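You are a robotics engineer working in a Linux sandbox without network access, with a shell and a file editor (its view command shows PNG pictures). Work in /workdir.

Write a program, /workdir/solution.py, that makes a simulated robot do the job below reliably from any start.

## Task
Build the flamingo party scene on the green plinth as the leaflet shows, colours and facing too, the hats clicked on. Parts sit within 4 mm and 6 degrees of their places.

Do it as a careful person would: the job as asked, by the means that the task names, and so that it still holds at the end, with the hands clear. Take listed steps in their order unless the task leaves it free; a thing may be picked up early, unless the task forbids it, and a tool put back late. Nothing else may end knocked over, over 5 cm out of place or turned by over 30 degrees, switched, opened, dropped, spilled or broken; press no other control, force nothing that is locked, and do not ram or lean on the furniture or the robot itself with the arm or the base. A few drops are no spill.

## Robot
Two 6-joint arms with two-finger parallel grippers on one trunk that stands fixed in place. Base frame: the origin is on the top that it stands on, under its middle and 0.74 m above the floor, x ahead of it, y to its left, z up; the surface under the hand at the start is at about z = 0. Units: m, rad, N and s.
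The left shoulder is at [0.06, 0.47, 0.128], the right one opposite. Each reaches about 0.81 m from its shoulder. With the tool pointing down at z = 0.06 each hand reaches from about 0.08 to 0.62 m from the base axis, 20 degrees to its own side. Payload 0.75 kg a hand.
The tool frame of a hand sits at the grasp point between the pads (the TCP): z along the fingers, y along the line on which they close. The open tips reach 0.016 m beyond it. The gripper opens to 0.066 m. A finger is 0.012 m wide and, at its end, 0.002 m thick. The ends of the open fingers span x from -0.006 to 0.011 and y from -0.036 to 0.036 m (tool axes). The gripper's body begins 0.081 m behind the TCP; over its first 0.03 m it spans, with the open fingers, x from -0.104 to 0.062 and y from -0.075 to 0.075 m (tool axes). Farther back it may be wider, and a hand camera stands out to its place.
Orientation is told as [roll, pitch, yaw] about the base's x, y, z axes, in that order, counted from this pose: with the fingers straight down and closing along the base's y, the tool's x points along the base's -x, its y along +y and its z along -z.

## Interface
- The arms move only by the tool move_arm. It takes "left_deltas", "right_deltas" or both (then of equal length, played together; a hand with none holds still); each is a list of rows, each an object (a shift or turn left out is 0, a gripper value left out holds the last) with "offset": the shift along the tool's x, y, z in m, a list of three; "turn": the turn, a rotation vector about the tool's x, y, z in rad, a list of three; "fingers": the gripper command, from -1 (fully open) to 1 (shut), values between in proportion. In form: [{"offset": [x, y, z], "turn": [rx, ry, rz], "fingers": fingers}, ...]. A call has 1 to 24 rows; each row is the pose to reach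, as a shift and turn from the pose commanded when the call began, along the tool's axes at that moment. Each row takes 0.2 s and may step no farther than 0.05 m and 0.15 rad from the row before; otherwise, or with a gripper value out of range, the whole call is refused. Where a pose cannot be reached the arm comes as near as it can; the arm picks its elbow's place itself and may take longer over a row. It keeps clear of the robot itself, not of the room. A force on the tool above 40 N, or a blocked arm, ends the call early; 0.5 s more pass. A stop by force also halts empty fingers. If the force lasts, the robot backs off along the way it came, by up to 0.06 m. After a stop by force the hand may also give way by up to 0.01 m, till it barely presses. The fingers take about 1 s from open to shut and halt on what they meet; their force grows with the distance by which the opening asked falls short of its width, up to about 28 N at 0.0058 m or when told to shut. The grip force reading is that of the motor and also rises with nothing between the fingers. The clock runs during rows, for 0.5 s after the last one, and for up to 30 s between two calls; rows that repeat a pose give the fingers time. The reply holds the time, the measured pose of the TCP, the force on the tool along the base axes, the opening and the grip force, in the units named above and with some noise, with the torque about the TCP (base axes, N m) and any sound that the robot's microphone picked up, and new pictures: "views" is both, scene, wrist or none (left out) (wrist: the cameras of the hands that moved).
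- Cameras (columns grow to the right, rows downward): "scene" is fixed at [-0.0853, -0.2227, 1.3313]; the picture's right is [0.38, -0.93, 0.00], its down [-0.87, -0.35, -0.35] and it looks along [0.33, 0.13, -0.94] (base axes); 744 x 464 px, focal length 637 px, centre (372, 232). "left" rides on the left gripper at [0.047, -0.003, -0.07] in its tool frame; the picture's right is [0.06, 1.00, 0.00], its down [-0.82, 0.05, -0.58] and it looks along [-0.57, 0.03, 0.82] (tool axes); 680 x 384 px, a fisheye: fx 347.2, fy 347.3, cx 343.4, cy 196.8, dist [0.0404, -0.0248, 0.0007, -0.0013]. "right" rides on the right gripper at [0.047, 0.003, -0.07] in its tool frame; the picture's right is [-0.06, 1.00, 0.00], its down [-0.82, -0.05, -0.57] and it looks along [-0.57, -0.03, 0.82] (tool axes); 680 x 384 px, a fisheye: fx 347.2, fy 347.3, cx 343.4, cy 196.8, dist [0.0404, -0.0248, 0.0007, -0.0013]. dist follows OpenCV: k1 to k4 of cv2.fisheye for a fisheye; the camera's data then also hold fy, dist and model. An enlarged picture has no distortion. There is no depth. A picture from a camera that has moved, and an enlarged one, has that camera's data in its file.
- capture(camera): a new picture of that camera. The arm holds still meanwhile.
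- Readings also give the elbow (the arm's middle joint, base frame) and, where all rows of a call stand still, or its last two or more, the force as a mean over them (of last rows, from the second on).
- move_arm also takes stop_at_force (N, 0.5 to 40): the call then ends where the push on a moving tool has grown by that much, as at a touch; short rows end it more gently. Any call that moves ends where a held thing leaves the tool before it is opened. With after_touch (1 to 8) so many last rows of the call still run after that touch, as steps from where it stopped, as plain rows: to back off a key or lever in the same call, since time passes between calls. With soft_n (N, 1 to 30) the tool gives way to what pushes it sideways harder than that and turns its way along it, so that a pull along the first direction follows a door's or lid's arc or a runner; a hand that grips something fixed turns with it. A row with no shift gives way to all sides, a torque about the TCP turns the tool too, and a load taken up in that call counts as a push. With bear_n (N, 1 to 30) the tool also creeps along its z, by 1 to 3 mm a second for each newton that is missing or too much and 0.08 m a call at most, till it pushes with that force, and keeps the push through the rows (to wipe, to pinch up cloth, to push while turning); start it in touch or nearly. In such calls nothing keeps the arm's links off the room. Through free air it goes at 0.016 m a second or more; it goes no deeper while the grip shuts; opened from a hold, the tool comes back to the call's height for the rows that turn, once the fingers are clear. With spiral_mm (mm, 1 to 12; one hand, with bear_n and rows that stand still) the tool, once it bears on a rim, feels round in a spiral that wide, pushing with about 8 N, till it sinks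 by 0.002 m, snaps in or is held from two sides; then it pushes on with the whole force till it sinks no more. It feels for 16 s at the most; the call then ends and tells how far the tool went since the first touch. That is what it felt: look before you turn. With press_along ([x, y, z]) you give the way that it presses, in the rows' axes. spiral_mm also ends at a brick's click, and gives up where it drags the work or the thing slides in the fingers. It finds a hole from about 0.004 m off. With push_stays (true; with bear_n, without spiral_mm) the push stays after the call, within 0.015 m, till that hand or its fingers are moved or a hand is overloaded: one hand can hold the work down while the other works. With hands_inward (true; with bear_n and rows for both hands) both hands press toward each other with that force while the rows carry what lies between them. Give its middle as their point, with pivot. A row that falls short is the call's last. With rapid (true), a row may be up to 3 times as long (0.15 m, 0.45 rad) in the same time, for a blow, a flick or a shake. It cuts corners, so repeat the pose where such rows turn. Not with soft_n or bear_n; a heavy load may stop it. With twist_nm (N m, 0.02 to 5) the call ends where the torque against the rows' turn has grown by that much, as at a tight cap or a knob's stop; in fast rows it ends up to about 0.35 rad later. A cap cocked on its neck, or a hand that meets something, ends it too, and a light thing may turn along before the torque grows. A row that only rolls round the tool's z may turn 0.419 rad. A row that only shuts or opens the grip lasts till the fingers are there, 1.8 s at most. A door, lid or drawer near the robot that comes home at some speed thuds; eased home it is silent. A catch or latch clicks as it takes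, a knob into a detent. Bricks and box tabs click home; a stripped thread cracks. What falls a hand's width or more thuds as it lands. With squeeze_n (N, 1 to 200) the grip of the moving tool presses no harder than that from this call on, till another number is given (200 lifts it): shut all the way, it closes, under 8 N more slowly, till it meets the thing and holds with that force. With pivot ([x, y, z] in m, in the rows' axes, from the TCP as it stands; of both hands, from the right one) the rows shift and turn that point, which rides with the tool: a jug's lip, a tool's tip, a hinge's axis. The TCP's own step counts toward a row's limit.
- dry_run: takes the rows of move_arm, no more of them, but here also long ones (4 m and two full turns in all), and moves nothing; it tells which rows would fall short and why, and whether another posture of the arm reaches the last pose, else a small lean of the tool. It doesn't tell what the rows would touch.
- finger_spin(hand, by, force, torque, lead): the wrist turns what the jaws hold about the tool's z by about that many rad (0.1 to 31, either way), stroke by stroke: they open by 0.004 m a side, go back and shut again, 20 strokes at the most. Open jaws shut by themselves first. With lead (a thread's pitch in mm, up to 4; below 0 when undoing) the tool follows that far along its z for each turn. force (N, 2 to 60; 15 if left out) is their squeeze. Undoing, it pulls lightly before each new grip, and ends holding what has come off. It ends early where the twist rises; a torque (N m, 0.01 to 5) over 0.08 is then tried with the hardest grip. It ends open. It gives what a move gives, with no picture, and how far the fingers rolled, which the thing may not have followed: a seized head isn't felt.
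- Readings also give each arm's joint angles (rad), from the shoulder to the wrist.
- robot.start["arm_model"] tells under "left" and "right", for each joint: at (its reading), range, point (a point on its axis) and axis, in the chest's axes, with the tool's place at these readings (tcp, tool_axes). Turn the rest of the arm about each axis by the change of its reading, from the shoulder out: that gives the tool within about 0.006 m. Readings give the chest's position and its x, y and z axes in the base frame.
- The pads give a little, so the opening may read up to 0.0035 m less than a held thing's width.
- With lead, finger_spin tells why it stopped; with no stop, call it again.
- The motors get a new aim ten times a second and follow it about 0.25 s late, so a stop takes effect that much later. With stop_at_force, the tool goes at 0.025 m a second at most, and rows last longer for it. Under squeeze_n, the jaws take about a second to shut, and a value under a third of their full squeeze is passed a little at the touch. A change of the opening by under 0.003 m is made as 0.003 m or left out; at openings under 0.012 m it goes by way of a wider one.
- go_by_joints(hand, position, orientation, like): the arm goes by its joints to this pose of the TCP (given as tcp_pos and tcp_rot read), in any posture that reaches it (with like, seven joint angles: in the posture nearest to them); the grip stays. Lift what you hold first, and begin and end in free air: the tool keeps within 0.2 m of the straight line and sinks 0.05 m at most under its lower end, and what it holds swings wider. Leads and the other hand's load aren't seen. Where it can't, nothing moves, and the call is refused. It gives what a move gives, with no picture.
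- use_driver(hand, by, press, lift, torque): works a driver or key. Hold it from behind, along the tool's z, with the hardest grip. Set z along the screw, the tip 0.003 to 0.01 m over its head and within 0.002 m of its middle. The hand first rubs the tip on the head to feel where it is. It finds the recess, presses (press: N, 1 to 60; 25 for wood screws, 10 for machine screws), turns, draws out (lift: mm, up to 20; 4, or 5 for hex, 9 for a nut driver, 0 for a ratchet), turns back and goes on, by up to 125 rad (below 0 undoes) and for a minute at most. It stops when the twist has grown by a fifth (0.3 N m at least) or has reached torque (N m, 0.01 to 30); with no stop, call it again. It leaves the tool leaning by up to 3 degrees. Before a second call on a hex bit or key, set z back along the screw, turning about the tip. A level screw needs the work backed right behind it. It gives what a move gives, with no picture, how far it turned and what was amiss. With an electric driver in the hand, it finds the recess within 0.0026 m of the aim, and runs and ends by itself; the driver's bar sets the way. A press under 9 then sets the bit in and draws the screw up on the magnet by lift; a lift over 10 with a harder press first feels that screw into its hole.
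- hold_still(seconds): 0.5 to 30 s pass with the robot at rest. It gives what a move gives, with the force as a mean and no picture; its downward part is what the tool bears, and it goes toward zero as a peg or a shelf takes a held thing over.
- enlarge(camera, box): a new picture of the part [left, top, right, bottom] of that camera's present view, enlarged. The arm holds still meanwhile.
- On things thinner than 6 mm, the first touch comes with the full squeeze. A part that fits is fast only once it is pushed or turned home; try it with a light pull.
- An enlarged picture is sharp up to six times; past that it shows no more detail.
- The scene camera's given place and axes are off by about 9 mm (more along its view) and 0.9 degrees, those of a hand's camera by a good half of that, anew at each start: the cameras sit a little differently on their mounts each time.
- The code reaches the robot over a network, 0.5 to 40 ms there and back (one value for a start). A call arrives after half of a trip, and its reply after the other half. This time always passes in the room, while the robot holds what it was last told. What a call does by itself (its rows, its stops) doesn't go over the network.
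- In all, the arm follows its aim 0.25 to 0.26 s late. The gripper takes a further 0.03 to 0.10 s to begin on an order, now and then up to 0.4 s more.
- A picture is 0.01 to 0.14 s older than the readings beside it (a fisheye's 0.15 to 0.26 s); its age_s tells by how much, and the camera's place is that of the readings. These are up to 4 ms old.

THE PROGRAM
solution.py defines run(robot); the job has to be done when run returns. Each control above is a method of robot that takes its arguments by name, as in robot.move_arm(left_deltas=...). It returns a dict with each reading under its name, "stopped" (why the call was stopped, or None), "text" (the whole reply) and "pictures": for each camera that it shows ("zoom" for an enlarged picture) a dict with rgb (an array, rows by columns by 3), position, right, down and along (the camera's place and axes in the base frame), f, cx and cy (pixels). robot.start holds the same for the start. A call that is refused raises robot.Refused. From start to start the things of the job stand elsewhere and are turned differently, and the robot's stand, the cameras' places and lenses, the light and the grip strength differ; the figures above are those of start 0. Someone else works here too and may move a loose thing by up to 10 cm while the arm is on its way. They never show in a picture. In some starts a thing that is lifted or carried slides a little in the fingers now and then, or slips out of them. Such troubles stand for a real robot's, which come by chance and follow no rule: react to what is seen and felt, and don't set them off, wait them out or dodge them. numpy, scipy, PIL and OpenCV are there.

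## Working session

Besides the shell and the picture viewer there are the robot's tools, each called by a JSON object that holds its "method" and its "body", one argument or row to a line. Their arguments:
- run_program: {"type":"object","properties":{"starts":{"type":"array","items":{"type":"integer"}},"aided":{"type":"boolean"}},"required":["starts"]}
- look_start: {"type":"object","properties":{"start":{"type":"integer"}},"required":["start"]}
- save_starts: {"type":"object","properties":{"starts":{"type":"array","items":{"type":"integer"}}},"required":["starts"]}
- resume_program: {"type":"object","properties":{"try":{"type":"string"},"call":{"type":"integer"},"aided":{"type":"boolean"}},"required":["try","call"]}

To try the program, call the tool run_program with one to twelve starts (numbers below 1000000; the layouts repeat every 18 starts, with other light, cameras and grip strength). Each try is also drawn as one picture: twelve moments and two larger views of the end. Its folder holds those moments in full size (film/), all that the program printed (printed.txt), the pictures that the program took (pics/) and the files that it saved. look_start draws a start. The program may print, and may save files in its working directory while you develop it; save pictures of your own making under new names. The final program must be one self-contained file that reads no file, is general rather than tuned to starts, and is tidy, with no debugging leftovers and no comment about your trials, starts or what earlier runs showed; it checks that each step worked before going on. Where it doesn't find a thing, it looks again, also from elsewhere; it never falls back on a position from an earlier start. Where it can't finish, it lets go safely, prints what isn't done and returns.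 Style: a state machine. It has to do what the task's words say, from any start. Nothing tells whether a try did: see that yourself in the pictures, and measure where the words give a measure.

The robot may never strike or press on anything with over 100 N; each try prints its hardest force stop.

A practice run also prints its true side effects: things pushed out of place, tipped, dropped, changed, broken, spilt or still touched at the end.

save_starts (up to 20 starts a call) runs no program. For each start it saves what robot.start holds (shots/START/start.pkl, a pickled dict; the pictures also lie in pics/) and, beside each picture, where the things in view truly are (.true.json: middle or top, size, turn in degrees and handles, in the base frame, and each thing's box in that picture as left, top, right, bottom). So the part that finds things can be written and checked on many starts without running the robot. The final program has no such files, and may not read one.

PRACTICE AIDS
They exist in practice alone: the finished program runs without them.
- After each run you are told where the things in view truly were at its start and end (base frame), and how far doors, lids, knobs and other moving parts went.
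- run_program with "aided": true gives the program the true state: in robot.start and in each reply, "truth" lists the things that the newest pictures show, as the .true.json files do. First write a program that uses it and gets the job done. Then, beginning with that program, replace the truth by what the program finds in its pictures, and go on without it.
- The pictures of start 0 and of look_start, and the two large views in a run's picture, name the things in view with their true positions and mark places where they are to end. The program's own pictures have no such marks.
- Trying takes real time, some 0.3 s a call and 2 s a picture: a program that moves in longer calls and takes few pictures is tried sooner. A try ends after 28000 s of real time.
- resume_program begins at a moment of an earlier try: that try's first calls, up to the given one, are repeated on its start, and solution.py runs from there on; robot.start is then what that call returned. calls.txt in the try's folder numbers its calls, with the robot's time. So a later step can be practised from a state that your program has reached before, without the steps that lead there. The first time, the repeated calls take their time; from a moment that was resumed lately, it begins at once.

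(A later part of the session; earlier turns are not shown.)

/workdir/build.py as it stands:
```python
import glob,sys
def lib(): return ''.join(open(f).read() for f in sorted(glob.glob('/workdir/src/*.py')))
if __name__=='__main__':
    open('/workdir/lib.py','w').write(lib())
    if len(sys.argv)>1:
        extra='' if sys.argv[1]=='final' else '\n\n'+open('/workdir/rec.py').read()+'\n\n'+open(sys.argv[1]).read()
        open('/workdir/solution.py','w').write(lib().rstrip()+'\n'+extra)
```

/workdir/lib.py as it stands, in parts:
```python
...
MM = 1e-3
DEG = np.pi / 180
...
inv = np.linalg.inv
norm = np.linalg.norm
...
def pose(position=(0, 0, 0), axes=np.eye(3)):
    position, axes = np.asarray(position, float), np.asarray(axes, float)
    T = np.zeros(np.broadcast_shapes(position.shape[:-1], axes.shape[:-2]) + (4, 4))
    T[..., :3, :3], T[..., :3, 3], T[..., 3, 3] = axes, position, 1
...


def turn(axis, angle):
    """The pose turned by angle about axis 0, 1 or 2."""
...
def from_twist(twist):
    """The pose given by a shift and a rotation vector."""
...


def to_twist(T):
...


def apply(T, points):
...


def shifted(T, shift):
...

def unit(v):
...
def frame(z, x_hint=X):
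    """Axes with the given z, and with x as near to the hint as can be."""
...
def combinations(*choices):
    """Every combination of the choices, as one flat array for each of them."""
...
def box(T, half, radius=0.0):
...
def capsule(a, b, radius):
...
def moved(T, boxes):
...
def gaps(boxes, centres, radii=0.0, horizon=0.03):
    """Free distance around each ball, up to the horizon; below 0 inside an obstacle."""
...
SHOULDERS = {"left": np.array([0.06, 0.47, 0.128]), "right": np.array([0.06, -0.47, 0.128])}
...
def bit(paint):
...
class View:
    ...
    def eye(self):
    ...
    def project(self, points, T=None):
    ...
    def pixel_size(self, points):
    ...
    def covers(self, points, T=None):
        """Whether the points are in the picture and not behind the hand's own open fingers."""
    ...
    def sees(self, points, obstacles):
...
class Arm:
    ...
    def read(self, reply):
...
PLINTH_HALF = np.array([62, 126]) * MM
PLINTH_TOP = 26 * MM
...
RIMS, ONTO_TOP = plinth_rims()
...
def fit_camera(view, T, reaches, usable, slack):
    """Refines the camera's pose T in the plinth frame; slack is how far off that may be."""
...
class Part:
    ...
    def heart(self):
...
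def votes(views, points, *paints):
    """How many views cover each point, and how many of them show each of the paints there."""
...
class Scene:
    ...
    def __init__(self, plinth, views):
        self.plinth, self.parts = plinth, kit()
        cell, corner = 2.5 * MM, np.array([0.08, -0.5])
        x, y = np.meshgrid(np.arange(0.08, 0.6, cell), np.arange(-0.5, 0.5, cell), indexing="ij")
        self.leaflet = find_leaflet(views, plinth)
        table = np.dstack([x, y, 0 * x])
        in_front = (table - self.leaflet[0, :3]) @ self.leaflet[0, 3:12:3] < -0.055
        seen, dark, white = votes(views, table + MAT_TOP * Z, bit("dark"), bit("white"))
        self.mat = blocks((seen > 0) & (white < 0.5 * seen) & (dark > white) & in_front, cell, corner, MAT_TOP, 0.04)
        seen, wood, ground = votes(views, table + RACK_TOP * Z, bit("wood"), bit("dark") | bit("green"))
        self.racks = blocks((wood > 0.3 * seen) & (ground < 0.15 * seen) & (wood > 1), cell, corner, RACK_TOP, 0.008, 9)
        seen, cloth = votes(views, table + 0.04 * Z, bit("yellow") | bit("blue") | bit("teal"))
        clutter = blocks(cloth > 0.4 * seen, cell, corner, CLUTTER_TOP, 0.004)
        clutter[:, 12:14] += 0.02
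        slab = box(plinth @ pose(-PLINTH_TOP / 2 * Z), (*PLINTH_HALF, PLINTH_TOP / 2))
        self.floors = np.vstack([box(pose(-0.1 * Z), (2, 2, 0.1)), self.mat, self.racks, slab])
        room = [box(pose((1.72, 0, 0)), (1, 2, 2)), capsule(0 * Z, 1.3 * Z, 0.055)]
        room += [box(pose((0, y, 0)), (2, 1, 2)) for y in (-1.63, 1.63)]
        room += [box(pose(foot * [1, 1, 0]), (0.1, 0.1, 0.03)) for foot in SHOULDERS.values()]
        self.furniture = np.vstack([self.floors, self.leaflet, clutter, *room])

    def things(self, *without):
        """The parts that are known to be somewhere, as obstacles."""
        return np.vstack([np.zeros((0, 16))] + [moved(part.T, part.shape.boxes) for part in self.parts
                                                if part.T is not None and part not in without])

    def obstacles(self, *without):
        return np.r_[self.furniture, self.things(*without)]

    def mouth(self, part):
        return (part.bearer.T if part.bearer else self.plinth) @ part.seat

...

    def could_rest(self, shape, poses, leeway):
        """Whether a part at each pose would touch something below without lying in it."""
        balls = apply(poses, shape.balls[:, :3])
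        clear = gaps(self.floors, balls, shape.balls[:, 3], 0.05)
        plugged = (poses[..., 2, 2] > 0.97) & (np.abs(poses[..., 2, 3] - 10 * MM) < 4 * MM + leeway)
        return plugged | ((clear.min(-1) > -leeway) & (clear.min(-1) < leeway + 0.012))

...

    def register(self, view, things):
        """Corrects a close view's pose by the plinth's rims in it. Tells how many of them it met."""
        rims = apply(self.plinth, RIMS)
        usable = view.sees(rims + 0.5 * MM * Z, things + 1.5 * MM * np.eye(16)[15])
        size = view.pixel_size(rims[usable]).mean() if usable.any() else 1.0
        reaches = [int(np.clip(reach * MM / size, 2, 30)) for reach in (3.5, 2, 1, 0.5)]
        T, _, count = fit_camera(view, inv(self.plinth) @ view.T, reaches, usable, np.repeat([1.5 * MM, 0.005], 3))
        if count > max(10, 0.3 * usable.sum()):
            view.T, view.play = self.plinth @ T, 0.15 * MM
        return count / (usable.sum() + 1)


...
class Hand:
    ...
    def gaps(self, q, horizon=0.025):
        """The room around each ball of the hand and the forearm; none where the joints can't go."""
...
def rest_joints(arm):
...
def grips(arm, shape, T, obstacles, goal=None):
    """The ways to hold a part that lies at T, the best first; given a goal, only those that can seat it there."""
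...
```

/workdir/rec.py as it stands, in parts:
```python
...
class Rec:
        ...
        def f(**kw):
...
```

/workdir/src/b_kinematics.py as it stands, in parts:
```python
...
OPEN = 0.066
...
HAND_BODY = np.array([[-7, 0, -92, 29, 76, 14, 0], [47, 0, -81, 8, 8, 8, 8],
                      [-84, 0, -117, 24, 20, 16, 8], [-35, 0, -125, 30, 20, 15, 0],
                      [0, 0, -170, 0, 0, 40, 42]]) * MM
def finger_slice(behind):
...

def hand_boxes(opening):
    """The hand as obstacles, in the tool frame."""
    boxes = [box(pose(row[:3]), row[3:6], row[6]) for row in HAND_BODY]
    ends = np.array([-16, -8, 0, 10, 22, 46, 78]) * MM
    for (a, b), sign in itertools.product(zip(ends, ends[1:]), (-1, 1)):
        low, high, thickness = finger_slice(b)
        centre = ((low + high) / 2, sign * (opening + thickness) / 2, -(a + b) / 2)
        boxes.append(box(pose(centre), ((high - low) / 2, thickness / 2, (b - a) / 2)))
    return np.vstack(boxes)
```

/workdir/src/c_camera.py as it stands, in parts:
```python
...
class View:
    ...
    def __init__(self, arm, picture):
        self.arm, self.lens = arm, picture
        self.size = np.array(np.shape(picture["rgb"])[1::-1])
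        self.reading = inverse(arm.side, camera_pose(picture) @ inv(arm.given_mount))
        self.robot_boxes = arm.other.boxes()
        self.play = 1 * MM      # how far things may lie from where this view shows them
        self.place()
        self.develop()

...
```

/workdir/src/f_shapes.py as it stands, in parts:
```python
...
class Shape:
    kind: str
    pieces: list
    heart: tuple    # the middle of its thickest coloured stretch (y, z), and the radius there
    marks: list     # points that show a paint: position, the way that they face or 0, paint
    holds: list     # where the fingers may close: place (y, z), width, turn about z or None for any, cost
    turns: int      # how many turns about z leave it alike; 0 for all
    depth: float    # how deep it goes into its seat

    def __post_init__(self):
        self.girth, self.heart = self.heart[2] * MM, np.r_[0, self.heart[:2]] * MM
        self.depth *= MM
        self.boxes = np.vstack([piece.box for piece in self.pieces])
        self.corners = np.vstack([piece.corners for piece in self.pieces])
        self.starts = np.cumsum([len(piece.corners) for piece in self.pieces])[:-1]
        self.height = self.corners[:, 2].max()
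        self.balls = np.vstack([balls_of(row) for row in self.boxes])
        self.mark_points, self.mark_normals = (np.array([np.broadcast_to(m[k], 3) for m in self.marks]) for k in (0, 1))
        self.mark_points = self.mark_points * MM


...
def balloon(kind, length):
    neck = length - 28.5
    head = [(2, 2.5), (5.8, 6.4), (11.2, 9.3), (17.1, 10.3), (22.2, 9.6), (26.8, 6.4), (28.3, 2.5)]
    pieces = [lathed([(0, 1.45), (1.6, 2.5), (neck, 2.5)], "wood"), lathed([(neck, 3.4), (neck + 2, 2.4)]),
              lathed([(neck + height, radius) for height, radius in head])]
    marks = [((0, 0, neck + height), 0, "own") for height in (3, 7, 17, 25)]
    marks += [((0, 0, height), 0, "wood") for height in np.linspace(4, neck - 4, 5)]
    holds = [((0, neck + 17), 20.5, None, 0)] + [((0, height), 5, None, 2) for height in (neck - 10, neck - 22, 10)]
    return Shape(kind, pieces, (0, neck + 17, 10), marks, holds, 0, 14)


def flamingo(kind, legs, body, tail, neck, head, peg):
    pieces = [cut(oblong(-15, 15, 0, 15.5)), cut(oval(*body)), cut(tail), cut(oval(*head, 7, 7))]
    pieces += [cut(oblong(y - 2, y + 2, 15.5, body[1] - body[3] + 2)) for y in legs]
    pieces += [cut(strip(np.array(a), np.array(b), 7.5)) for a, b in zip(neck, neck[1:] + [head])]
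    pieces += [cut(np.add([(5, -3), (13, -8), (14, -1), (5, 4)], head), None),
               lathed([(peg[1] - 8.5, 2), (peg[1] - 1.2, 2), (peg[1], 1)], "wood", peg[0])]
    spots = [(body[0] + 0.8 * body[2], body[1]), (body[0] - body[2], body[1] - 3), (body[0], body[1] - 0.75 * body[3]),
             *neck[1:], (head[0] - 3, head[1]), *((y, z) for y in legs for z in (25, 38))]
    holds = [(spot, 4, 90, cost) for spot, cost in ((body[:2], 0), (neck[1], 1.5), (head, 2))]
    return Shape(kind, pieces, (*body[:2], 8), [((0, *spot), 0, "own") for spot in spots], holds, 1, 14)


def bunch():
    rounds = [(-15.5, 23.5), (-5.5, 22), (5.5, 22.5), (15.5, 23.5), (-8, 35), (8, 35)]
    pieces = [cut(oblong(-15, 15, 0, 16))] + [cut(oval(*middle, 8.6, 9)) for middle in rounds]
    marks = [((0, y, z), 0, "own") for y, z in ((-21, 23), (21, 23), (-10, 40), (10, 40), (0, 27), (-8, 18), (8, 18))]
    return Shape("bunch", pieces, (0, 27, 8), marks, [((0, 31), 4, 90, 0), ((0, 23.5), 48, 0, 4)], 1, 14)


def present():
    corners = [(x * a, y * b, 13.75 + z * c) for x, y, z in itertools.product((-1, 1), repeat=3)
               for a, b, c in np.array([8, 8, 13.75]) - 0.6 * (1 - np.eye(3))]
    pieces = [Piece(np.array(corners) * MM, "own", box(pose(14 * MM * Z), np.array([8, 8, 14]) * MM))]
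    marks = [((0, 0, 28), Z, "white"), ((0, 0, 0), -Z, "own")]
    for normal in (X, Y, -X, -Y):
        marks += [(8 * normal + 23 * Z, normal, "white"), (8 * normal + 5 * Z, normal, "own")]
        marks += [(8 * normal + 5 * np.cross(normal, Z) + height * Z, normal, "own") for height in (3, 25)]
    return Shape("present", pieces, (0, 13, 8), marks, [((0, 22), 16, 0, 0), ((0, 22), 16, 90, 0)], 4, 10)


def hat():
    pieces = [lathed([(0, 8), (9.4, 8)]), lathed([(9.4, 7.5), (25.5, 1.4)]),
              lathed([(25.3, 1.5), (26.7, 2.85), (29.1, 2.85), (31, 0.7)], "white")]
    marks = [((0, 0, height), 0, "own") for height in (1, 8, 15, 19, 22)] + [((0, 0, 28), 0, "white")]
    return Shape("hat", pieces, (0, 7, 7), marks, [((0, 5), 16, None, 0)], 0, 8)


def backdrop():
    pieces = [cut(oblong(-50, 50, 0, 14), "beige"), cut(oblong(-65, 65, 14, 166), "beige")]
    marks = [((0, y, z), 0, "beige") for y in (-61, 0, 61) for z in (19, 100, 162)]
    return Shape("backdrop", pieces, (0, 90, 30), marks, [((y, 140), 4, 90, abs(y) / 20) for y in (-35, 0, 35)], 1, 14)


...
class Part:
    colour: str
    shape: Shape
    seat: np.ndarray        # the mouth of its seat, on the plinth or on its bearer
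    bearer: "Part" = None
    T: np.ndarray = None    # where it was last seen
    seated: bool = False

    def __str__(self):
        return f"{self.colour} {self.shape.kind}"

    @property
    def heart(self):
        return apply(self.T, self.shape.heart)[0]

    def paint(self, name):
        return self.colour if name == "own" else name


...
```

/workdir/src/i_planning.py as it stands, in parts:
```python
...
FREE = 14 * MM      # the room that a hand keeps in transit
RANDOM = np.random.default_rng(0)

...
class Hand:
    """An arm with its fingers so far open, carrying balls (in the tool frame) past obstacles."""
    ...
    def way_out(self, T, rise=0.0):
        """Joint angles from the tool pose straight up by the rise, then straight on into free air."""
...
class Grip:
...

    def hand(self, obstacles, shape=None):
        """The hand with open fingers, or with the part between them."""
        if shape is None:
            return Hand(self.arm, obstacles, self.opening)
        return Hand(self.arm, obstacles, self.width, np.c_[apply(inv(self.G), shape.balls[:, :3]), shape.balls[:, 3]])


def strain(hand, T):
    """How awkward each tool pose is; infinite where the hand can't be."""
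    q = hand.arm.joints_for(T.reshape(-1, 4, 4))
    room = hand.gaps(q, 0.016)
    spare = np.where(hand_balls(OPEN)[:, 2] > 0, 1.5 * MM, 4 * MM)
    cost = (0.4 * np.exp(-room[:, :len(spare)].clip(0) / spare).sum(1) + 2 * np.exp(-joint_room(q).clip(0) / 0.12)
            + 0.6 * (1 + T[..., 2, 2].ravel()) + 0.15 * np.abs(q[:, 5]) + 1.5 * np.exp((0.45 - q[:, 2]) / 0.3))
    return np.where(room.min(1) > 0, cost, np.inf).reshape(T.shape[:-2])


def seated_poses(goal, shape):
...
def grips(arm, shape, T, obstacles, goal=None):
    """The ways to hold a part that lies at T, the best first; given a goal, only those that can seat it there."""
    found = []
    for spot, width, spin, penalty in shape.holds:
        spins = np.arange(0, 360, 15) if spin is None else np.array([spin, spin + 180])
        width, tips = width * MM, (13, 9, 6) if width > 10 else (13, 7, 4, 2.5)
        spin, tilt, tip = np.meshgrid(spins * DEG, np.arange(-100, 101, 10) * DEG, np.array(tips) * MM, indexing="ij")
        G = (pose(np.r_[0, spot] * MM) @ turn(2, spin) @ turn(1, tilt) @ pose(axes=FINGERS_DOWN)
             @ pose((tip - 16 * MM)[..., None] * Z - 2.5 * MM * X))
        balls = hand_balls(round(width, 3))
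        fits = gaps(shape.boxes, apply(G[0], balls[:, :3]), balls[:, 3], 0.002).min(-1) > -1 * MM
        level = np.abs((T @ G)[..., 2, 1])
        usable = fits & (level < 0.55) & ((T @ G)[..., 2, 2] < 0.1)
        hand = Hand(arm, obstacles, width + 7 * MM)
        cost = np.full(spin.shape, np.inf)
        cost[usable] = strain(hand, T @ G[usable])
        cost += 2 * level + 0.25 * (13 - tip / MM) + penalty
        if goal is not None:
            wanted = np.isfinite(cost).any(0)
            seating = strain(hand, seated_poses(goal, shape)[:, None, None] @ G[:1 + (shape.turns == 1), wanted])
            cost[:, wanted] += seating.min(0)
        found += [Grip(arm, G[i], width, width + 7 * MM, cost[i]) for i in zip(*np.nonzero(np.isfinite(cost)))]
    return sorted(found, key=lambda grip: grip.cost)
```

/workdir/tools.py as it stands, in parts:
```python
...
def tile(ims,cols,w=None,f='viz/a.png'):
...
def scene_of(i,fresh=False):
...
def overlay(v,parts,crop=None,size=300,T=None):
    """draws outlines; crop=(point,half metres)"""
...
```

View /workdir/viz/a.png

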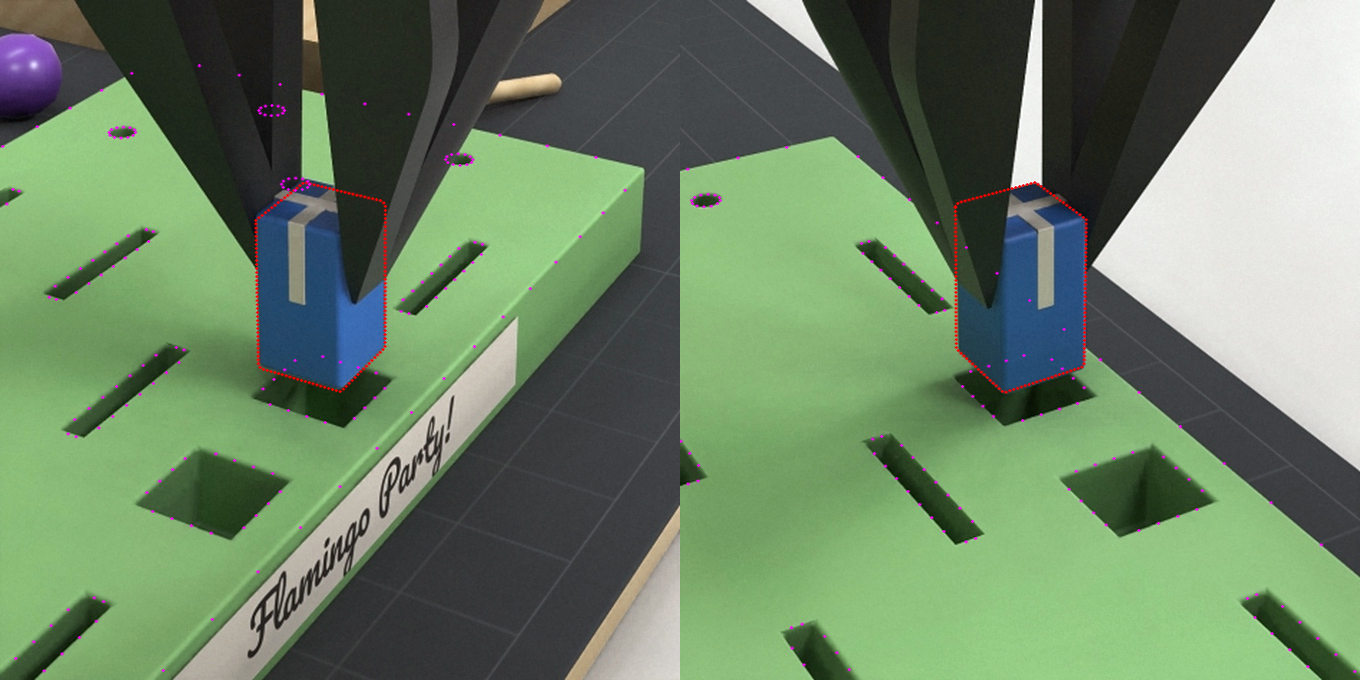

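```bash
cd /workdir
python3 - <<'E'
def sub(p,a,b,n=1):
    s=open(p).read();assert a in s,(p,a);open(p,'w').write(s.replace(a,b) if n==0 else s.replace(a,b,n))
def between(p,a,b,new):
    s=open(p).read();i=s.index(a);j=s.index(b,i) if b else len(s);open(p,'w').write(s[:i]+new+s[j:])
# finger boxes separately, own fingers hide things
between('src/b_kinematics.py','def hand_boxes',None,'''def finger_boxes(opening):
    """The fingers as obstacles, in the tool frame."""
    boxes, ends = [], np.array([-16, -8, 0, 10, 22, 46, 78]) * MM
    for (a, b), sign in itertools.product(zip(ends, ends[1:]), (-1, 1)):
        low, high, thickness = finger_slice(0.3 * a + 0.7 * b)
        centre = ((low + high) / 2, sign * (opening + thickness) / 2, -(a + b) / 2)
        boxes.append(box(pose(centre), ((high - low) / 2, thickness / 2, (b - a) / 2)))
    return np.vstack(boxes)


def hand_boxes(opening):
    return np.vstack([finger_boxes(opening)] + [box(pose(row[:3]), row[3:6], row[6]) for row in HAND_BODY])


''')
sub('src/c_camera.py','''        self.robot_boxes = arm.other.boxes()
''','''        self.robot_boxes = arm.other.boxes()
        if arm.opening < OPEN - 3 * MM:
            self.robot_boxes = np.r_[self.robot_boxes, moved(arm.tool, finger_boxes(arm.opening))]
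''')
# shapes: depth + play
sub('src/f_shapes.py','''    depth: float    # how deep it goes into its seat
''','''    play: tuple     # how far off along x and y its foot still enters its seat
    depth: float = 14
''')
sub('src/f_shapes.py','        self.depth *= MM\n','        self.depth, self.play = self.depth * MM, np.array(self.play) * MM\n')
sub('src/f_shapes.py','marks, holds, 0, 14)','marks, holds, 0, (1.1, 1.1))')
sub('src/f_shapes.py','holds, 1, 14)','holds, 1, (0.4, 0.6))')
sub('src/f_shapes.py','48, 0, 4)], 1, 14)','48, 0, 4)], 1, (0.4, 0.6))')
sub('src/f_shapes.py','[((0, 22), 16, 0, 0), ((0, 22), 16, 90, 0)], 4, 10)','[((0, 22), 16, 0, 0), ((0, 22), 16, 90, 0)], 4, (0.75, 0.75))')
sub('src/f_shapes.py','None, 0)], 0, 8)','None, 0)], 0, (1.0, 1.0), 8)')
sub('src/f_shapes.py','(-35, 0, 35)], 1, 14)','(-35, 0, 35)], 1, (0.4, 0.5))')
sub('src/f_shapes.py','''    seated: bool = False
''','''    seated: bool = False
    lost_at: np.ndarray = None
    setbacks: int = 0
''')
E
cat > plan_test.py <<'E'
from tools import *
for i in map(int,sys.argv[1:]):
    A,V,S,tr=scene_of(i)
    for a in A.values(): a.reading=rest_joints(a)-a.offsets
    for p in S.parts:
        if p.shape.kind=='hat' and p.T is not None:
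            b=apply(p.T,p.shape.balls[:,:3]);c=apply(p.T,p.shape.corners)
            G=[g for a in A.values() for g in grips(a,p.shape,p.T,S.obstacles(p))]
            print(i,p,p.T[:3,3]*1000,p.T[:3,2],'low %.1f'%(1000*gaps(S.floors,c).min()),len(G),'others %.0f'%(1000*gaps(S.things(p),c).min()))
E
export OMP_NUM_THREADS=1 OPENBLAS_NUM_THREADS=1; python3 plan_test.py $(seq 0 17)
```

```text
0 yellow hat [281.98 121.64  16.19] [ 0.04 -0.97 -0.24] low 0.2 12 others 30
0 teal hat [152.85 138.85   8.81] [ 0.17  0.97 -0.18] low -0.7 4 others 30
1 yellow hat [295.41 205.94  15.76] [ 0.44  0.87 -0.22] low -0.1 0 others 22
1 teal hat [225.36 111.03  17.08] [-0.9   0.18 -0.39] low 0.1 9 others 30
2 yellow hat [187.54 137.12   7.57] [-0.25 -0.97 -0.05] low -0.9 4 others 30
2 teal hat [176.22 198.13   9.38] [ 0.5  -0.84 -0.23] low -0.6 5 others 30
3 yellow hat [209.97 292.37   9.21] [ 0.74  0.62 -0.26] low -1.1 0 others 30
3 teal hat [205.29  95.71   9.73] [-0.36 -0.91 -0.23] low -0.2 0 others 30
4 yellow hat [257.26 110.68  15.88] [ 0.08  0.97 -0.22] low -0.0 9 others 22
4 teal hat [226.74  90.31  15.79] [-0.42  0.88 -0.22] low -0.1 3 others 23
5 yellow hat [227.58 279.    14.89] [ 0.02 -0.98 -0.17] low -0.6 2 others 30
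5 teal hat [278.7  272.29  14.73] [ 0.96  0.16 -0.23] low -1.2 0 others 30
6 yellow hat [243.61 279.22  15.  ] [-0.84  0.41 -0.35] low -1.8 0 others 30
6 teal hat [216.78 171.25  16.01] [ 0.95  0.22 -0.21] low 0.2 6 others 30
7 yellow hat [275.98 233.31  15.64] [-0.35 -0.91 -0.21] low -0.2 5 others 30
7 teal hat [146.54  81.77   9.31] [ 0.26  0.94 -0.22] low -0.5 10 others 30
8 yellow hat [292.86 203.31  15.18] [-0.23 -0.95 -0.19] low -0.4 0 others 23
8 teal hat [188.25  63.61   9.97] [-0.74  0.63 -0.25] low -0.1 14 others 30
9 yellow hat [261.89 246.53  16.08] [-0.38 -0.9  -0.21] low 0.3 8 others 30
9 teal hat [212.22 136.23  14.5 ] [-0.87  0.25 -0.43] low -0.5 8 others 30
10 yellow hat [119.45  59.54   7.08] [0.35 0.94 0.01] low -0.9 6 others 30
10 teal hat [221.23 269.05  15.44] [ 0.84  0.49 -0.25] low -0.6 0 others 30
11 yellow hat [275.49 255.85  15.29] [-0.87 -0.45 -0.19] low -0.4 0 others 30
11 teal hat [292.72 209.69  15.49] [-0.43 -0.88 -0.21] low -0.3 0 others 21
12 yellow hat [232.14  35.46  16.98] [-0.94  0.01 -0.35] low 0.2 12 others 30
12 teal hat [78.15 88.51  8.78] [ 0.06 -0.97 -0.23] low -1.2 0 others 30
13 yellow hat [68.25 71.    9.05] [ 0.54 -0.81 -0.24] low -1.0 0 others 30
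13 teal hat [28.42 75.36  8.66] [-0.95 -0.24 -0.21] low -1.1 0 others 30
14 yellow hat [115.8   89.52   9.58] [ 0.96 -0.13 -0.25] low -0.5 16 others 30
14 teal hat [226.75 275.14  14.34] [-0.41 -0.9  -0.15] low -1.0 0 others 30
15 yellow hat [224.21 129.    16.27] [-0.73  0.59 -0.35] low -0.5 9 others 30
15 teal hat [272.51 273.72  14.89] [ 0.97  0.   -0.25] low -1.2 0 others 30
16 yellow hat [264.1  145.59  15.5 ] [-0.93 -0.3  -0.21] low -0.3 0 others 28
16 teal hat [236.39 211.61  15.51] [ 0.58  0.79 -0.22] low -0.3 2 others 30
17 yellow hat [269.07 113.39  16.06] [-0.64  0.74 -0.22] low 0.2 6 others 30
17 teal hat [228.07  12.95  16.32] [-0.71  0.65 -0.29] low -0.0 19 others 30
```

```bash
cd /workdir && cat > ed.py <<'E'
def sub(p,a,b,n=1):
    p='/workdir/src/'+[f for f in __import__('os').listdir('/workdir/src') if f.startswith(p+'_')][0]
    s=open(p).read();assert a in s,(p,a);assert n==0 or s.count(a)==1,(p,a,s.count(a));open(p,'w').write(s.replace(a,b))
def between(p,a,b,new):
    p='/workdir/src/'+[f for f in __import__('os').listdir('/workdir/src') if f.startswith(p+'_')][0]
    s=open(p).read();i=s.index(a);j=s.index(b,i) if b else len(s);open(p,'w').write(s[:i]+new+s[j:])
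E
python3 - <<'E'
from ed import *
sub('i',"(13, 9, 6) if width > 10 else (13, 7, 4, 2.5)","(13, 10, 8, 6, 4.5, 3) if width > 10 else (13, 7, 4, 2.5)")
sub('i',"usable = fits & (level < 0.55) & ((T @ G)[..., 2, 2] < 0.1)","usable = fits & (level < min(level.min() + 0.2, 0.6)) & ((T @ G)[..., 2, 2] < 0.1)")
between('h','        slab = box(plinth','    def things(','''        room = [box(pose((1.72, 0, 0)), (1, 2, 2)), capsule(0 * Z, 1.3 * Z, 0.055)]
        room += [box(pose((0, y, 0)), (2, 1, 2)) for y in (-1.63, 1.63)]
        room += [box(pose(foot * [1, 1, 0]), (0.1, 0.1, 0.03)) for foot in SHOULDERS.values()]
        self.surroundings = np.vstack([self.leaflet, clutter, *room])

    @property
    def floors(self):
        slab = box(self.plinth @ pose(-PLINTH_TOP / 2 * Z), (*PLINTH_HALF, PLINTH_TOP / 2))
        return np.vstack([box(pose(-0.1 * Z), (2, 2, 0.1)), self.mat, self.racks, slab])

    @property
    def furniture(self):
        return np.r_[self.floors, self.surroundings]

''')
sub('h','''    def could_rest(''','''    def grounded(self, part):
        """The part's pose, lifted out of the floor where it was seen a little too low."""
        sunk = -gaps(self.floors, apply(part.T, part.shape.corners)).min()
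        return shifted(part.T, sunk * Z) if 0 < sunk < 4 * MM else part.T

    def could_rest(''')
between('h','    def register(',None,'''    def move_plinth(self, plinth):
        for part in self.parts:
            if part.seated:
                part.T = plinth @ inv(self.plinth) @ part.T
        self.plinth = plinth

    def register(self, views):
        """Follows the plinth's small shifts by its rims in close views, and sets the views' poses by them."""
        things, cameras = self.things() + 1.5 * MM * np.eye(16)[15], {}
        for view in views:
            rims = apply(self.plinth, RIMS)
            usable = view.sees(rims + 0.5 * MM * Z, things)
            if usable.sum() > 15:
                size = view.pixel_size(rims[usable]).mean()
                reaches = [int(np.clip(reach * MM / size, 2, 50)) for reach in (7, 3.5, 2, 1, 0.5)]
                T, _, count = fit_camera(view, inv(self.plinth) @ view.T, reaches, usable,
                                         np.repeat([3 * MM, 0.006], 3))
                if count > max(12, 0.3 * usable.sum()):
                    cameras[view] = T
        if cameras:
            drift = np.mean([to_twist(inv(self.plinth) @ view.T @ inv(T)) for view, T in cameras.items()], 0)
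            self.move_plinth(self.plinth @ from_twist(drift * [1, 1, 0, 0, 0, 1]))
        for view, T in cameras.items():
            view.T, view.play = self.plinth @ T, 0.15 * MM
        return len(cameras)


''')
between('i','    def hand(self, obstacles','def strain(','''    def hand(self, obstacles, shape=None):
        """The hand with open fingers, or with the part between them."""
        if shape is None:
            return Hand(self.arm, obstacles, self.opening)
        return Hand(self.arm, obstacles, self.width, np.c_[apply(inv(self.G), shape.balls[:, :3]), shape.balls[:, 3]])

    def works_at(self, T, shape, obstacles):
        """Whether the hand can come and go at the part's pose T, both with the part and without it."""
        empty = self.hand(np.r_[obstacles, moved(T, shape.boxes)])
        return (empty.way_out(T @ self.G) is not None
                and self.hand(obstacles, shape).way_out(T @ self.G, LIFT) is not None)

    def best_of(self, poses, obstacles):
        return poses[strain(self.hand(obstacles), poses @ self.G).argmin()]


''')
sub('i',"RANDOM =","LIFT = 20 * MM      # how far a part goes straight up from where it is taken\nRANDOM =")
s=open('src/i_planning.py').read().rstrip()+'''


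def direct_grip(scene, part, arms, obstacles):
    """The best grip that takes the part from where it is to its seat, or None."""
    T, goal = scene.grounded(part), scene.goal(part)
    options = [grip for arm in arms for grip in grips(arm, part.shape, T, obstacles, goal)]
    for grip in sorted(options, key=lambda grip: grip.cost)[:40]:
        seated = grip.best_of(seated_poses(goal, part.shape), obstacles)
        if grip.works_at(T, part.shape, obstacles) and grip.works_at(seated, part.shape, obstacles):
            return grip
    return None


def free_places(scene, part):
    """Poses in which the part could be put down on the bare table, turned every way."""
    x, y, yaw = combinations(np.arange(0.1, 0.31, 0.04), np.arange(-0.32, 0.33, 0.08), np.arange(0, 360, 30) * DEG)
    T = turn(2, yaw) @ pose(-part.heart) @ part.T
    low = apply(T[0], part.shape.corners)[:, 2].min()
    T = shifted(T, np.c_[x, y, 0 * x - low])
    others = np.r_[scene.floors[1:], scene.surroundings, scene.things(part)]
    return T[gaps(others, apply(T, part.shape.balls[:, :3]), part.shape.balls[:, 3]).min(1) > 0.025]


def indirect_grip(scene, part, arms, obstacles, away_from):
    """A grip, and a place to put the part down where it lies better and is out of the way; or None."""
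    T, places = scene.grounded(part), free_places(scene, part)
    places = places[norm(places[:, None, :2, 3] - away_from[:, :2], axis=-1).min(1, initial=1) > 0.12]
    options = [grip for arm in arms for grip in grips(arm, part.shape, T, obstacles)]
    workable = (grip for grip in sorted(options, key=lambda grip: grip.cost)[:40]
                if grip.works_at(T, part.shape, obstacles))
    for grip in itertools.islice(workable, 3 if len(places) else 0):
        effort, trials = strain(grip.hand(obstacles), places @ grip.G), []
        facing = np.round(np.arctan2(*(places[:, :3, :3] @ T[0, :3])[:, :2].T) / (30 * DEG)) % 12
        for way in np.unique(facing[np.isfinite(effort)]):
            i = np.where(facing == way, effort, np.inf).argmin()
            later = [g.cost for arm in arms for g in grips(arm, part.shape, places[i], obstacles, scene.goal(part))]
            trials.append((min(later, default=50) + 0.3 * effort[i], i))
        for _, i in sorted(trials):
            if grip.works_at(places[i], part.shape, obstacles):
                return grip, places[i]
    return None


'''
open('src/i_planning.py','w').write(s)
E
cat > plan_test.py <<'E'
from tools import *
def desc(g,T):
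    z=g.G[:3,2];return '%s w%.0f at%s a%.0f c%.1f'%(g.arm.side[0],g.width*1000,np.round(apply(g.G,[.0025,0,.016])[0,1:]*1000),np.degrees(np.arccos(-z[2])),g.cost)
for i in map(int,sys.argv[1:]):
    A,V,S,tr=scene_of(i);arms=list(A.values())
    for a in arms: a.reading=rest_joints(a)-a.offsets
    out=[];t0=time.time()
    for p in S.parts:
        if p.T is None: out.append('%s MISSING'%p)
        else:
            ob=S.obstacles(p);g=direct_grip(S,p,arms,ob)
            if g is None:
                t=time.time();r=indirect_grip(S,p,arms,ob,np.zeros((0,3)));t=time.time()-t
                if r is None: out.append('%s NO GRIP at %s'%(p,p.heart))
                else:
                    p.T=r[1];g=direct_grip(S,p,arms,ob);out.append('%s VIA %s (%.0fs) %s then %s'%(p,desc(r[0],0),t,r[1][:2,3],g and desc(g,0)))
            elif g.cost>8 or os.environ.get('ALL'): out.append('%s %s'%(p,desc(g,0)))
        p.T=S.goal(p);p.seated=True
    print(i,'%.0fs'%(time.time()-t0),' | '.join(out),flush=True)
E
export OMP_NUM_THREADS=1 OPENBLAS_NUM_THREADS=1; rm -f cache/scene*.pkl; (ALL=1 python3 plan_test.py 0 > a.txt; python3 plan_test.py 1 2 3 4 5 6 7 8 >> a.txt) & sleep 3; python3 plan_test.py $(seq 9 17) > b.txt; wait; cat a.txt b.txt
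```

```text
0 4s teal present r w16 at[ 0. 18.] a0 c3.7 | blue present r w16 at[ 0. 18.] a0 c3.6 | pink bunch l w4 at[-2. 18.] a10 c2.1 | yellow bunch l w4 at[ 0. 27.] a0 c4.3 | purple bunch l w4 at[-4. 19.] a20 c2.1 | pink short balloon NO GRIP at [ 0.41 -0.34  0.03] | yellow short balloon r w20 at[ 1. 62.] a80 c6.5 | orange short balloon NO GRIP at [ 0.51 -0.36  0.02] | purple short balloon r w20 at[-0. 58.] a60 c3.4 | pink flamingo l w4 at[-2. 48.] a0 c1.7 | orange flamingo l w4 at[ 9. 80.] a20 c4.3 | yellow hat l w16 at[0. 6.] a100 c5.1 | teal hat l w16 at[-0.  3.] a60 c5.7 | purple tall balloon r w20 at[ 1. 89.] a20 c1.4 | yellow tall balloon r w20 at[ 3. 90.] a30 c2.1 | orange tall balloon r w20 at[ 1. 89.] a10 c1.1 | pink tall balloon r w20 at[ 1. 89.] a10 c1.1 | beige backdrop MISSING
1 6s pink short balloon NO GRIP at [ 0.45 -0.39  0.01] | yellow short balloon VIA r w20 at[ 0. 63.] a100 c3.9 (2s) [ 0.07 -0.22] then r w20 at[ 1. 60.] a60 c4.0 | yellow hat NO GRIP at [0.3  0.21 0.01] | beige backdrop MISSING
2 4s beige backdrop MISSING
3 4s purple short balloon r w5 at[ 0. 35.] a70 c8.2 | yellow hat NO GRIP at [0.22 0.3  0.01] | beige backdrop MISSING
4 8s orange short balloon VIA r w20 at[ 1. 62.] a90 c4.4 (3s) [ 0.12 -0.14] then l w20 at[-0. 60.] a60 c3.9 | purple short balloon l w20 at[ 0. 62.] a80 c8.2 | teal hat VIA l w16 at[-0.  5.] a90 c2.9 (1s) [0.18 0.17] then r w16 at[-0.  3.] a70 c4.5 | beige backdrop MISSING
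5 9s pink short balloon VIA r w5 at[-0. 36.] a100 c6.2 (2s) [ 0.15 -0.27] then r w20 at[ 0. 56.] a50 c3.2 | orange short balloon VIA r w5 at[-1. 35.] a80 c6.0 (2s) [ 0.12 -0.22] then r w20 at[ 0. 60.] a60 c3.9 | teal hat NO GRIP at [0.29 0.27 0.01] | beige backdrop MISSING
6 7s teal present MISSING | pink short balloon VIA r w20 at[ 0. 62.] a90 c3.1 (2s) [ 0.13 -0.14] then r w20 at[ 0. 60.] a60 c3.8 | yellow hat NO GRIP at [0.24 0.28 0.01] | beige backdrop MISSING
7 9s yellow short balloon VIA r w20 at[-0. 64.] a100 c2.6 (2s) [ 0.17 -0.29] then r w20 at[ 0. 60.] a60 c3.8 | orange short balloon VIA r w20 at[ 0. 62.] a90 c4.7 (2s) [ 0.14 -0.14] then l w20 at[-0. 57.] a50 c3.8 | beige backdrop MISSING
8 6s teal present VIA r w16 at[-0. 23.] a100 c3.3 (0s) [ 0.15 -0.16] then r w16 at[-0. 20.] a40 c5.5 | pink short balloon r w5 at[-0. 22.] a50 c8.5 | purple short balloon VIA l w5 at[ 0. 24.] a100 c6.2 (1s) [0.06 0.2 ] then l w20 at[ 0. 60.] a60 c4.1 | yellow hat NO GRIP at [0.29 0.2  0.01] | beige backdrop MISSING
9 7s yellow short balloon NO GRIP at [0.52 0.   0.01] | orange short balloon VIA r w20 at[-0. 65.] a100 c1.8 (3s) [ 0.16 -0.24] then r w20 at[ 0. 51.] a30 c2.0 | beige backdrop MISSING
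10 9s teal present MISSING | pink short balloon VIA r w5 at[-0. 36.] a100 c5.9 (2s) [ 0.16 -0.3 ] then r w20 at[ 0. 56.] a50 c2.7 | yellow short balloon VIA r w5 at[-0. 36.] a100 c5.5 (2s) [ 0.16 -0.3 ] then r w20 at[ 0. 60.] a60 c3.8 | purple short balloon VIA l w5 at[-0. 35.] a80 c5.9 (1s) [0.16 0.22] then l w20 at[ 0. 60.] a70 c4.3 | teal hat NO GRIP at [0.23 0.27 0.01] | beige backdrop MISSING
11 8s yellow short balloon VIA r w20 at[-0. 62.] a90 c2.6 (2s) [ 0.16 -0.3 ] then r w20 at[ 0. 60.] a60 c3.9 | orange short balloon VIA r w20 at[-0. 62.] a90 c2.3 (2s) [ 0.15 -0.27] then r w20 at[ 0. 57.] a50 c3.7 | purple short balloon r w5 at[ 0. 22.] a60 c8.7 | teal hat NO GRIP at [0.29 0.2  0.01] | beige backdrop MISSING
12 10s pink short balloon VIA r w20 at[ 0. 62.] a90 c2.3 (2s) [ 0.13 -0.14] then r w20 at[ 0. 58.] a60 c3.3 | orange short balloon NO GRIP at [ 0.53 -0.34  0.01] | purple short balloon VIA r w5 at[-1. 36.] a90 c7.3 (3s) [ 0.11 -0.21] then r w20 at[ 0. 60.] a70 c4.2 | teal hat NO GRIP at [0.08 0.08 0.01] | beige backdrop MISSING
13 6s teal present MISSING | yellow short balloon NO GRIP at [ 0.43 -0.16  0.02] | orange short balloon VIA r w20 at[ 0. 63.] a100 c3.4 (2s) [ 0.09 -0.22] then r w20 at[ 0. 60.] a70 c4.3 | yellow hat NO GRIP at [0.07 0.07 0.01] | teal hat NO GRIP at [0.02 0.07 0.01] | beige backdrop MISSING
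14 7s yellow short balloon VIA r w20 at[ 0. 64.] a100 c3.3 (2s) [ 0.1  -0.13] then r w20 at[ 0. 60.] a60 c4.0 | beige backdrop MISSING
15 7s yellow short balloon VIA r w5 at[-0. 36.] a90 c5.5 (2s) [ 0.16 -0.3 ] then r w20 at[ 0. 60.] a60 c3.8 | teal hat NO GRIP at [0.28 0.27 0.01] | beige backdrop MISSING
16 8s yellow short balloon NO GRIP at [ 0.43 -0.18  0.02] | orange short balloon VIA r w5 at[ 0. 10.] a90 c3.0 (2s) [ 0.06 -0.2 ] then l w20 at[-0. 60.] a60 c4.4 | teal hat VIA l w16 at[-0.  6.] a100 c3.2 (1s) [0.1  0.17] then r w16 at[-0.  3.] a70 c4.6 | beige backdrop MISSING
17 7s orange short balloon VIA r w5 at[ 0. 36.] a90 c6.0 (2s) [ 0.13 -0.14] then l w20 at[-0. 60.] a60 c3.7 | beige backdrop MISSING
```

```bash
cd /workdir && cat > t.py <<'E'
from tools import *
cases=[(0,'pink short balloon'),(0,'orange short balloon'),(1,'pink short balloon'),(1,'yellow hat'),(3,'yellow hat'),(5,'teal hat'),(9,'yellow short balloon'),(12,'orange short balloon'),(12,'teal hat'),(13,'yellow short balloon'),(13,'teal hat'),(16,'yellow short balloon')]
ims=[]
for i,n in cases:
    A,V,S,tr=scene_of(i);arms=list(A.values())
    for a in arms: a.reading=rest_joints(a)-a.offsets
    for p in S.parts:
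        if str(p)==n: break
        p.T=S.goal(p);p.seated=True
    T=S.grounded(p);r=[]
    for name,ob in (('all',S.obstacles(p)),('furn',S.furniture),('floors',S.floors),('table+mat',S.floors[:2]),('table',S.floors[:1])):
        G=sorted([g for a in arms for g in grips(a,p.shape,T,ob)],key=lambda g:g.cost)
        r.append('%s %d/%d'%(name,sum(g.works_at(T,p.shape,ob) for g in G[:20]),len(G)))
    print(i,n,p.heart,T[:3,2],*r,len(S.mat),len(S.racks),len(S.surroundings))
    v=min((v for v in V if v.sees(p.heart[None]+.01*Z,S.furniture)[0]),key=lambda v:v.pixel_size(p.heart))
    im=v.rgb.copy()
    for row in np.r_[S.racks,S.mat,S.surroundings[1:2]]:
        c=np.array([[1,1,1],[1,-1,1],[-1,-1,1],[-1,1,1],[1,1,1]])*row[12:15]@row[3:12].reshape(3,3).T+row[:3]
        for a,b in zip(c,c[1:]): cv2.polylines(im,[v.project(np.linspace(a,b,30)).astype('i4')],False,(255,0,255))
    v.rgb=im
    ims.append(overlay(v,[p],(p.heart,.08),330))
tile(ims,4)
E
export OMP_NUM_THREADS=1 OPENBLAS_NUM_THREADS=1; python3 t.py
```

```text
0 pink short balloon [ 0.41 -0.34  0.03] [0.61 0.74 0.27] all 14/36 furn 20/178 floors 20/178 table+mat 20/420 table 20/436 1 2 8
0 orange short balloon [ 0.51 -0.36  0.02] [0.82 0.53 0.23] all 0/0 furn 19/19 floors 20/45 table+mat 20/65 table 20/131 1 2 8
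1 pink short balloon [ 0.45 -0.39  0.01] [ 0.98 -0.14  0.11] all 0/0 furn 20/33 floors 20/33 table+mat 20/34 table 20/99 1 2 8
1 yellow hat [0.3  0.21 0.01] [ 0.44  0.87 -0.22] all 0/0 furn 0/0 floors 0/0 table+mat 20/48 table 20/121 1 2 8
3 yellow hat [0.22 0.3  0.01] [ 0.74  0.62 -0.26] all 0/0 furn 0/0 floors 7/7 table+mat 7/7 table 20/48 1 2 8
5 teal hat [0.29 0.27 0.01] [ 0.96  0.16 -0.23] all 0/0 furn 0/0 floors 20/20 table+mat 20/35 table 20/66 1 2 8
9 yellow short balloon [0.52 0.   0.01] [ 0.99 -0.13 -0.04] all 0/0 furn 0/0 floors 0/0 table+mat 0/0 table 0/0 1 2 8
12 orange short balloon [ 0.53 -0.34  0.01] [0.73 0.68 0.  ] all 0/2 furn 11/13 floors 20/26 table+mat 20/43 table 20/122 1 2 8
12 teal hat [0.08 0.08 0.01] [ 0.06 -0.97 -0.23] all 0/0 furn 0/0 floors 20/32 table+mat 20/32 table 20/32 1 2 8
13 yellow short balloon [ 0.43 -0.16  0.02] [-0.91  0.35  0.22] all 0/0 furn 20/94 floors 20/123 table+mat 20/126 table 20/188 1 2 8
13 teal hat [0.02 0.07 0.01] [-0.95 -0.24 -0.21] all 0/0 furn 0/0 floors 20/90 table+mat 20/90 table 20/90 1 2 8
16 yellow short balloon [ 0.43 -0.18  0.02] [0.95 0.27 0.13] all 0/0 furn 20/21 floors 20/32 table+mat 20/108 table 20/162 1 2 8
```

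View /workdir/viz/a.png

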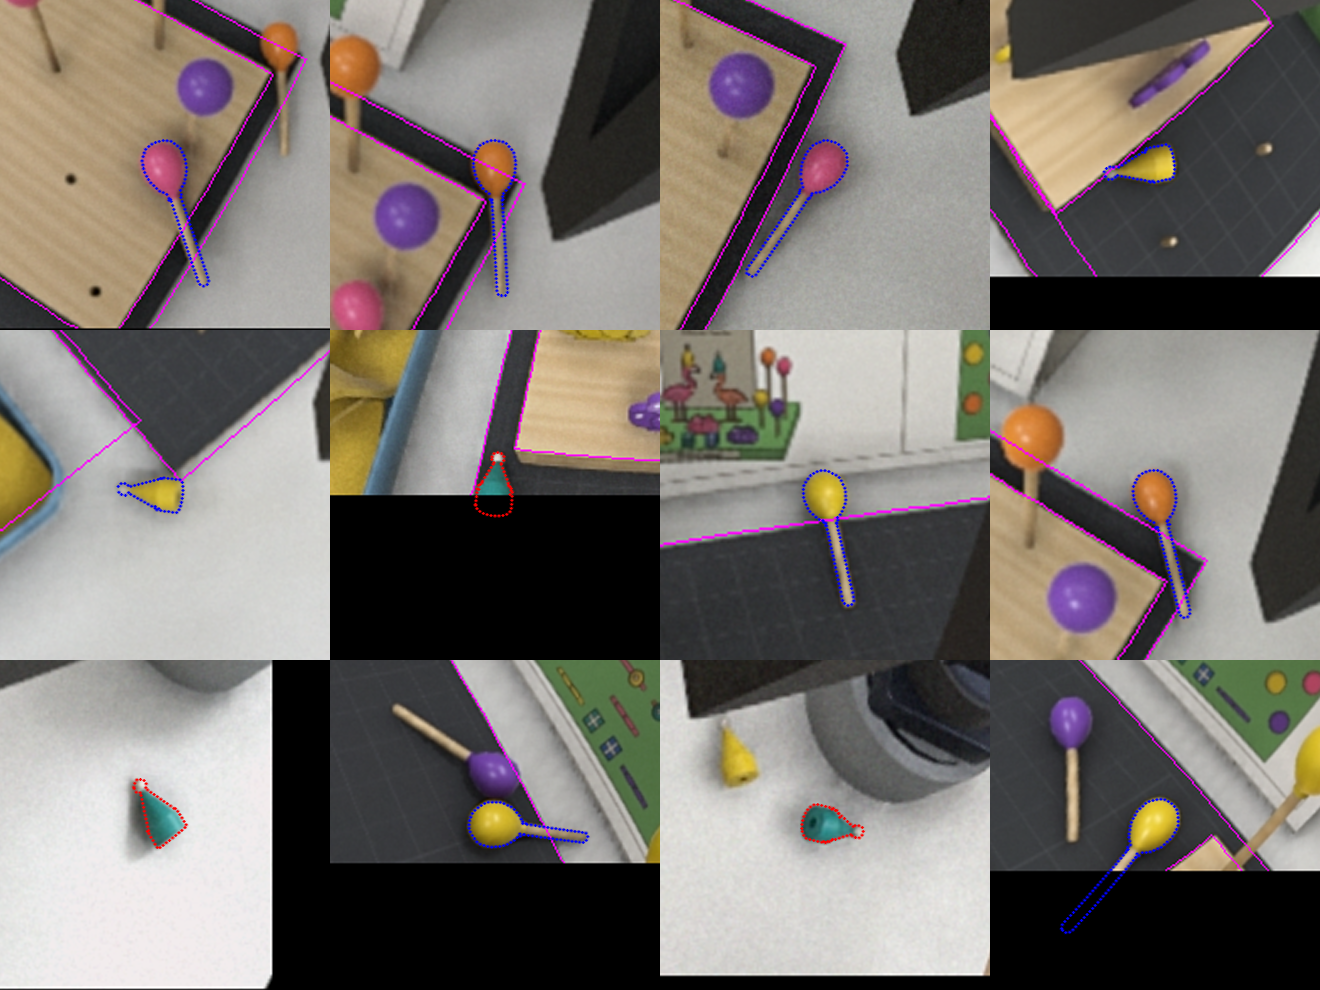

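```bash
cd /workdir
cat > t.py <<'E'
from tools import *
ims=[]
for i in (3,5):
    A,V,S,tr=scene_of(i);row=S.surroundings[1];print(row[:3],row[12:15],np.degrees(np.arctan2(row[6],row[3])))
    c=np.r_[row[:2],.04]
    W=sorted([v for v in V if v.covers(c[None])[0]],key=lambda v:-abs(unit(c-v.eye)[2]))
    for v in (W[0],W[-1]):
        im=v.rgb.copy()
        for z,col in ((0,(255,0,255)),(.06,(0,0,255)),(.135,(255,0,0))):
            k=np.array([[1,1,0],[1,-1,0],[-1,-1,0],[-1,1,0],[1,1,0]])*row[12:15]@row[3:12].reshape(3,3).T+np.r_[row[:2],z]
            for a,b in zip(k,k[1:]): cv2.polylines(im,[v.project(np.linspace(a,b,30)).astype('i4')],False,col)
        ims.append(im[::-1,::-1])
    x,y,z=np.meshgrid(np.arange(-.15,.15,.005)+c[0],np.arange(-.15,.15,.005)+c[1],np.arange(0,.16,.01),indexing='ij')
    seen,cl=votes(V,np.stack([x,y,z],-1),bit('yellow')|bit('blue')|bit('teal'))
    print(len(W),((cl>=.75*seen)&(seen>1)).sum((0,1)))
tile(ims,2)
E
export OMP_NUM_THREADS=1 OPENBLAS_NUM_THREADS=1; python3 t.py
```

```text
[0.34 0.41 0.07] [0.11 0.12 0.07] 90.0
6 [1177 1209 1172 1133 1021  876  772  646  517  420  337  239  157   89   56   48]
[0.33 0.41 0.07] [0.11 0.12 0.07] 90.0
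6 [1172 1187 1147 1080  997  879  733  607  512  440  366  283  175   87   80   60]
```

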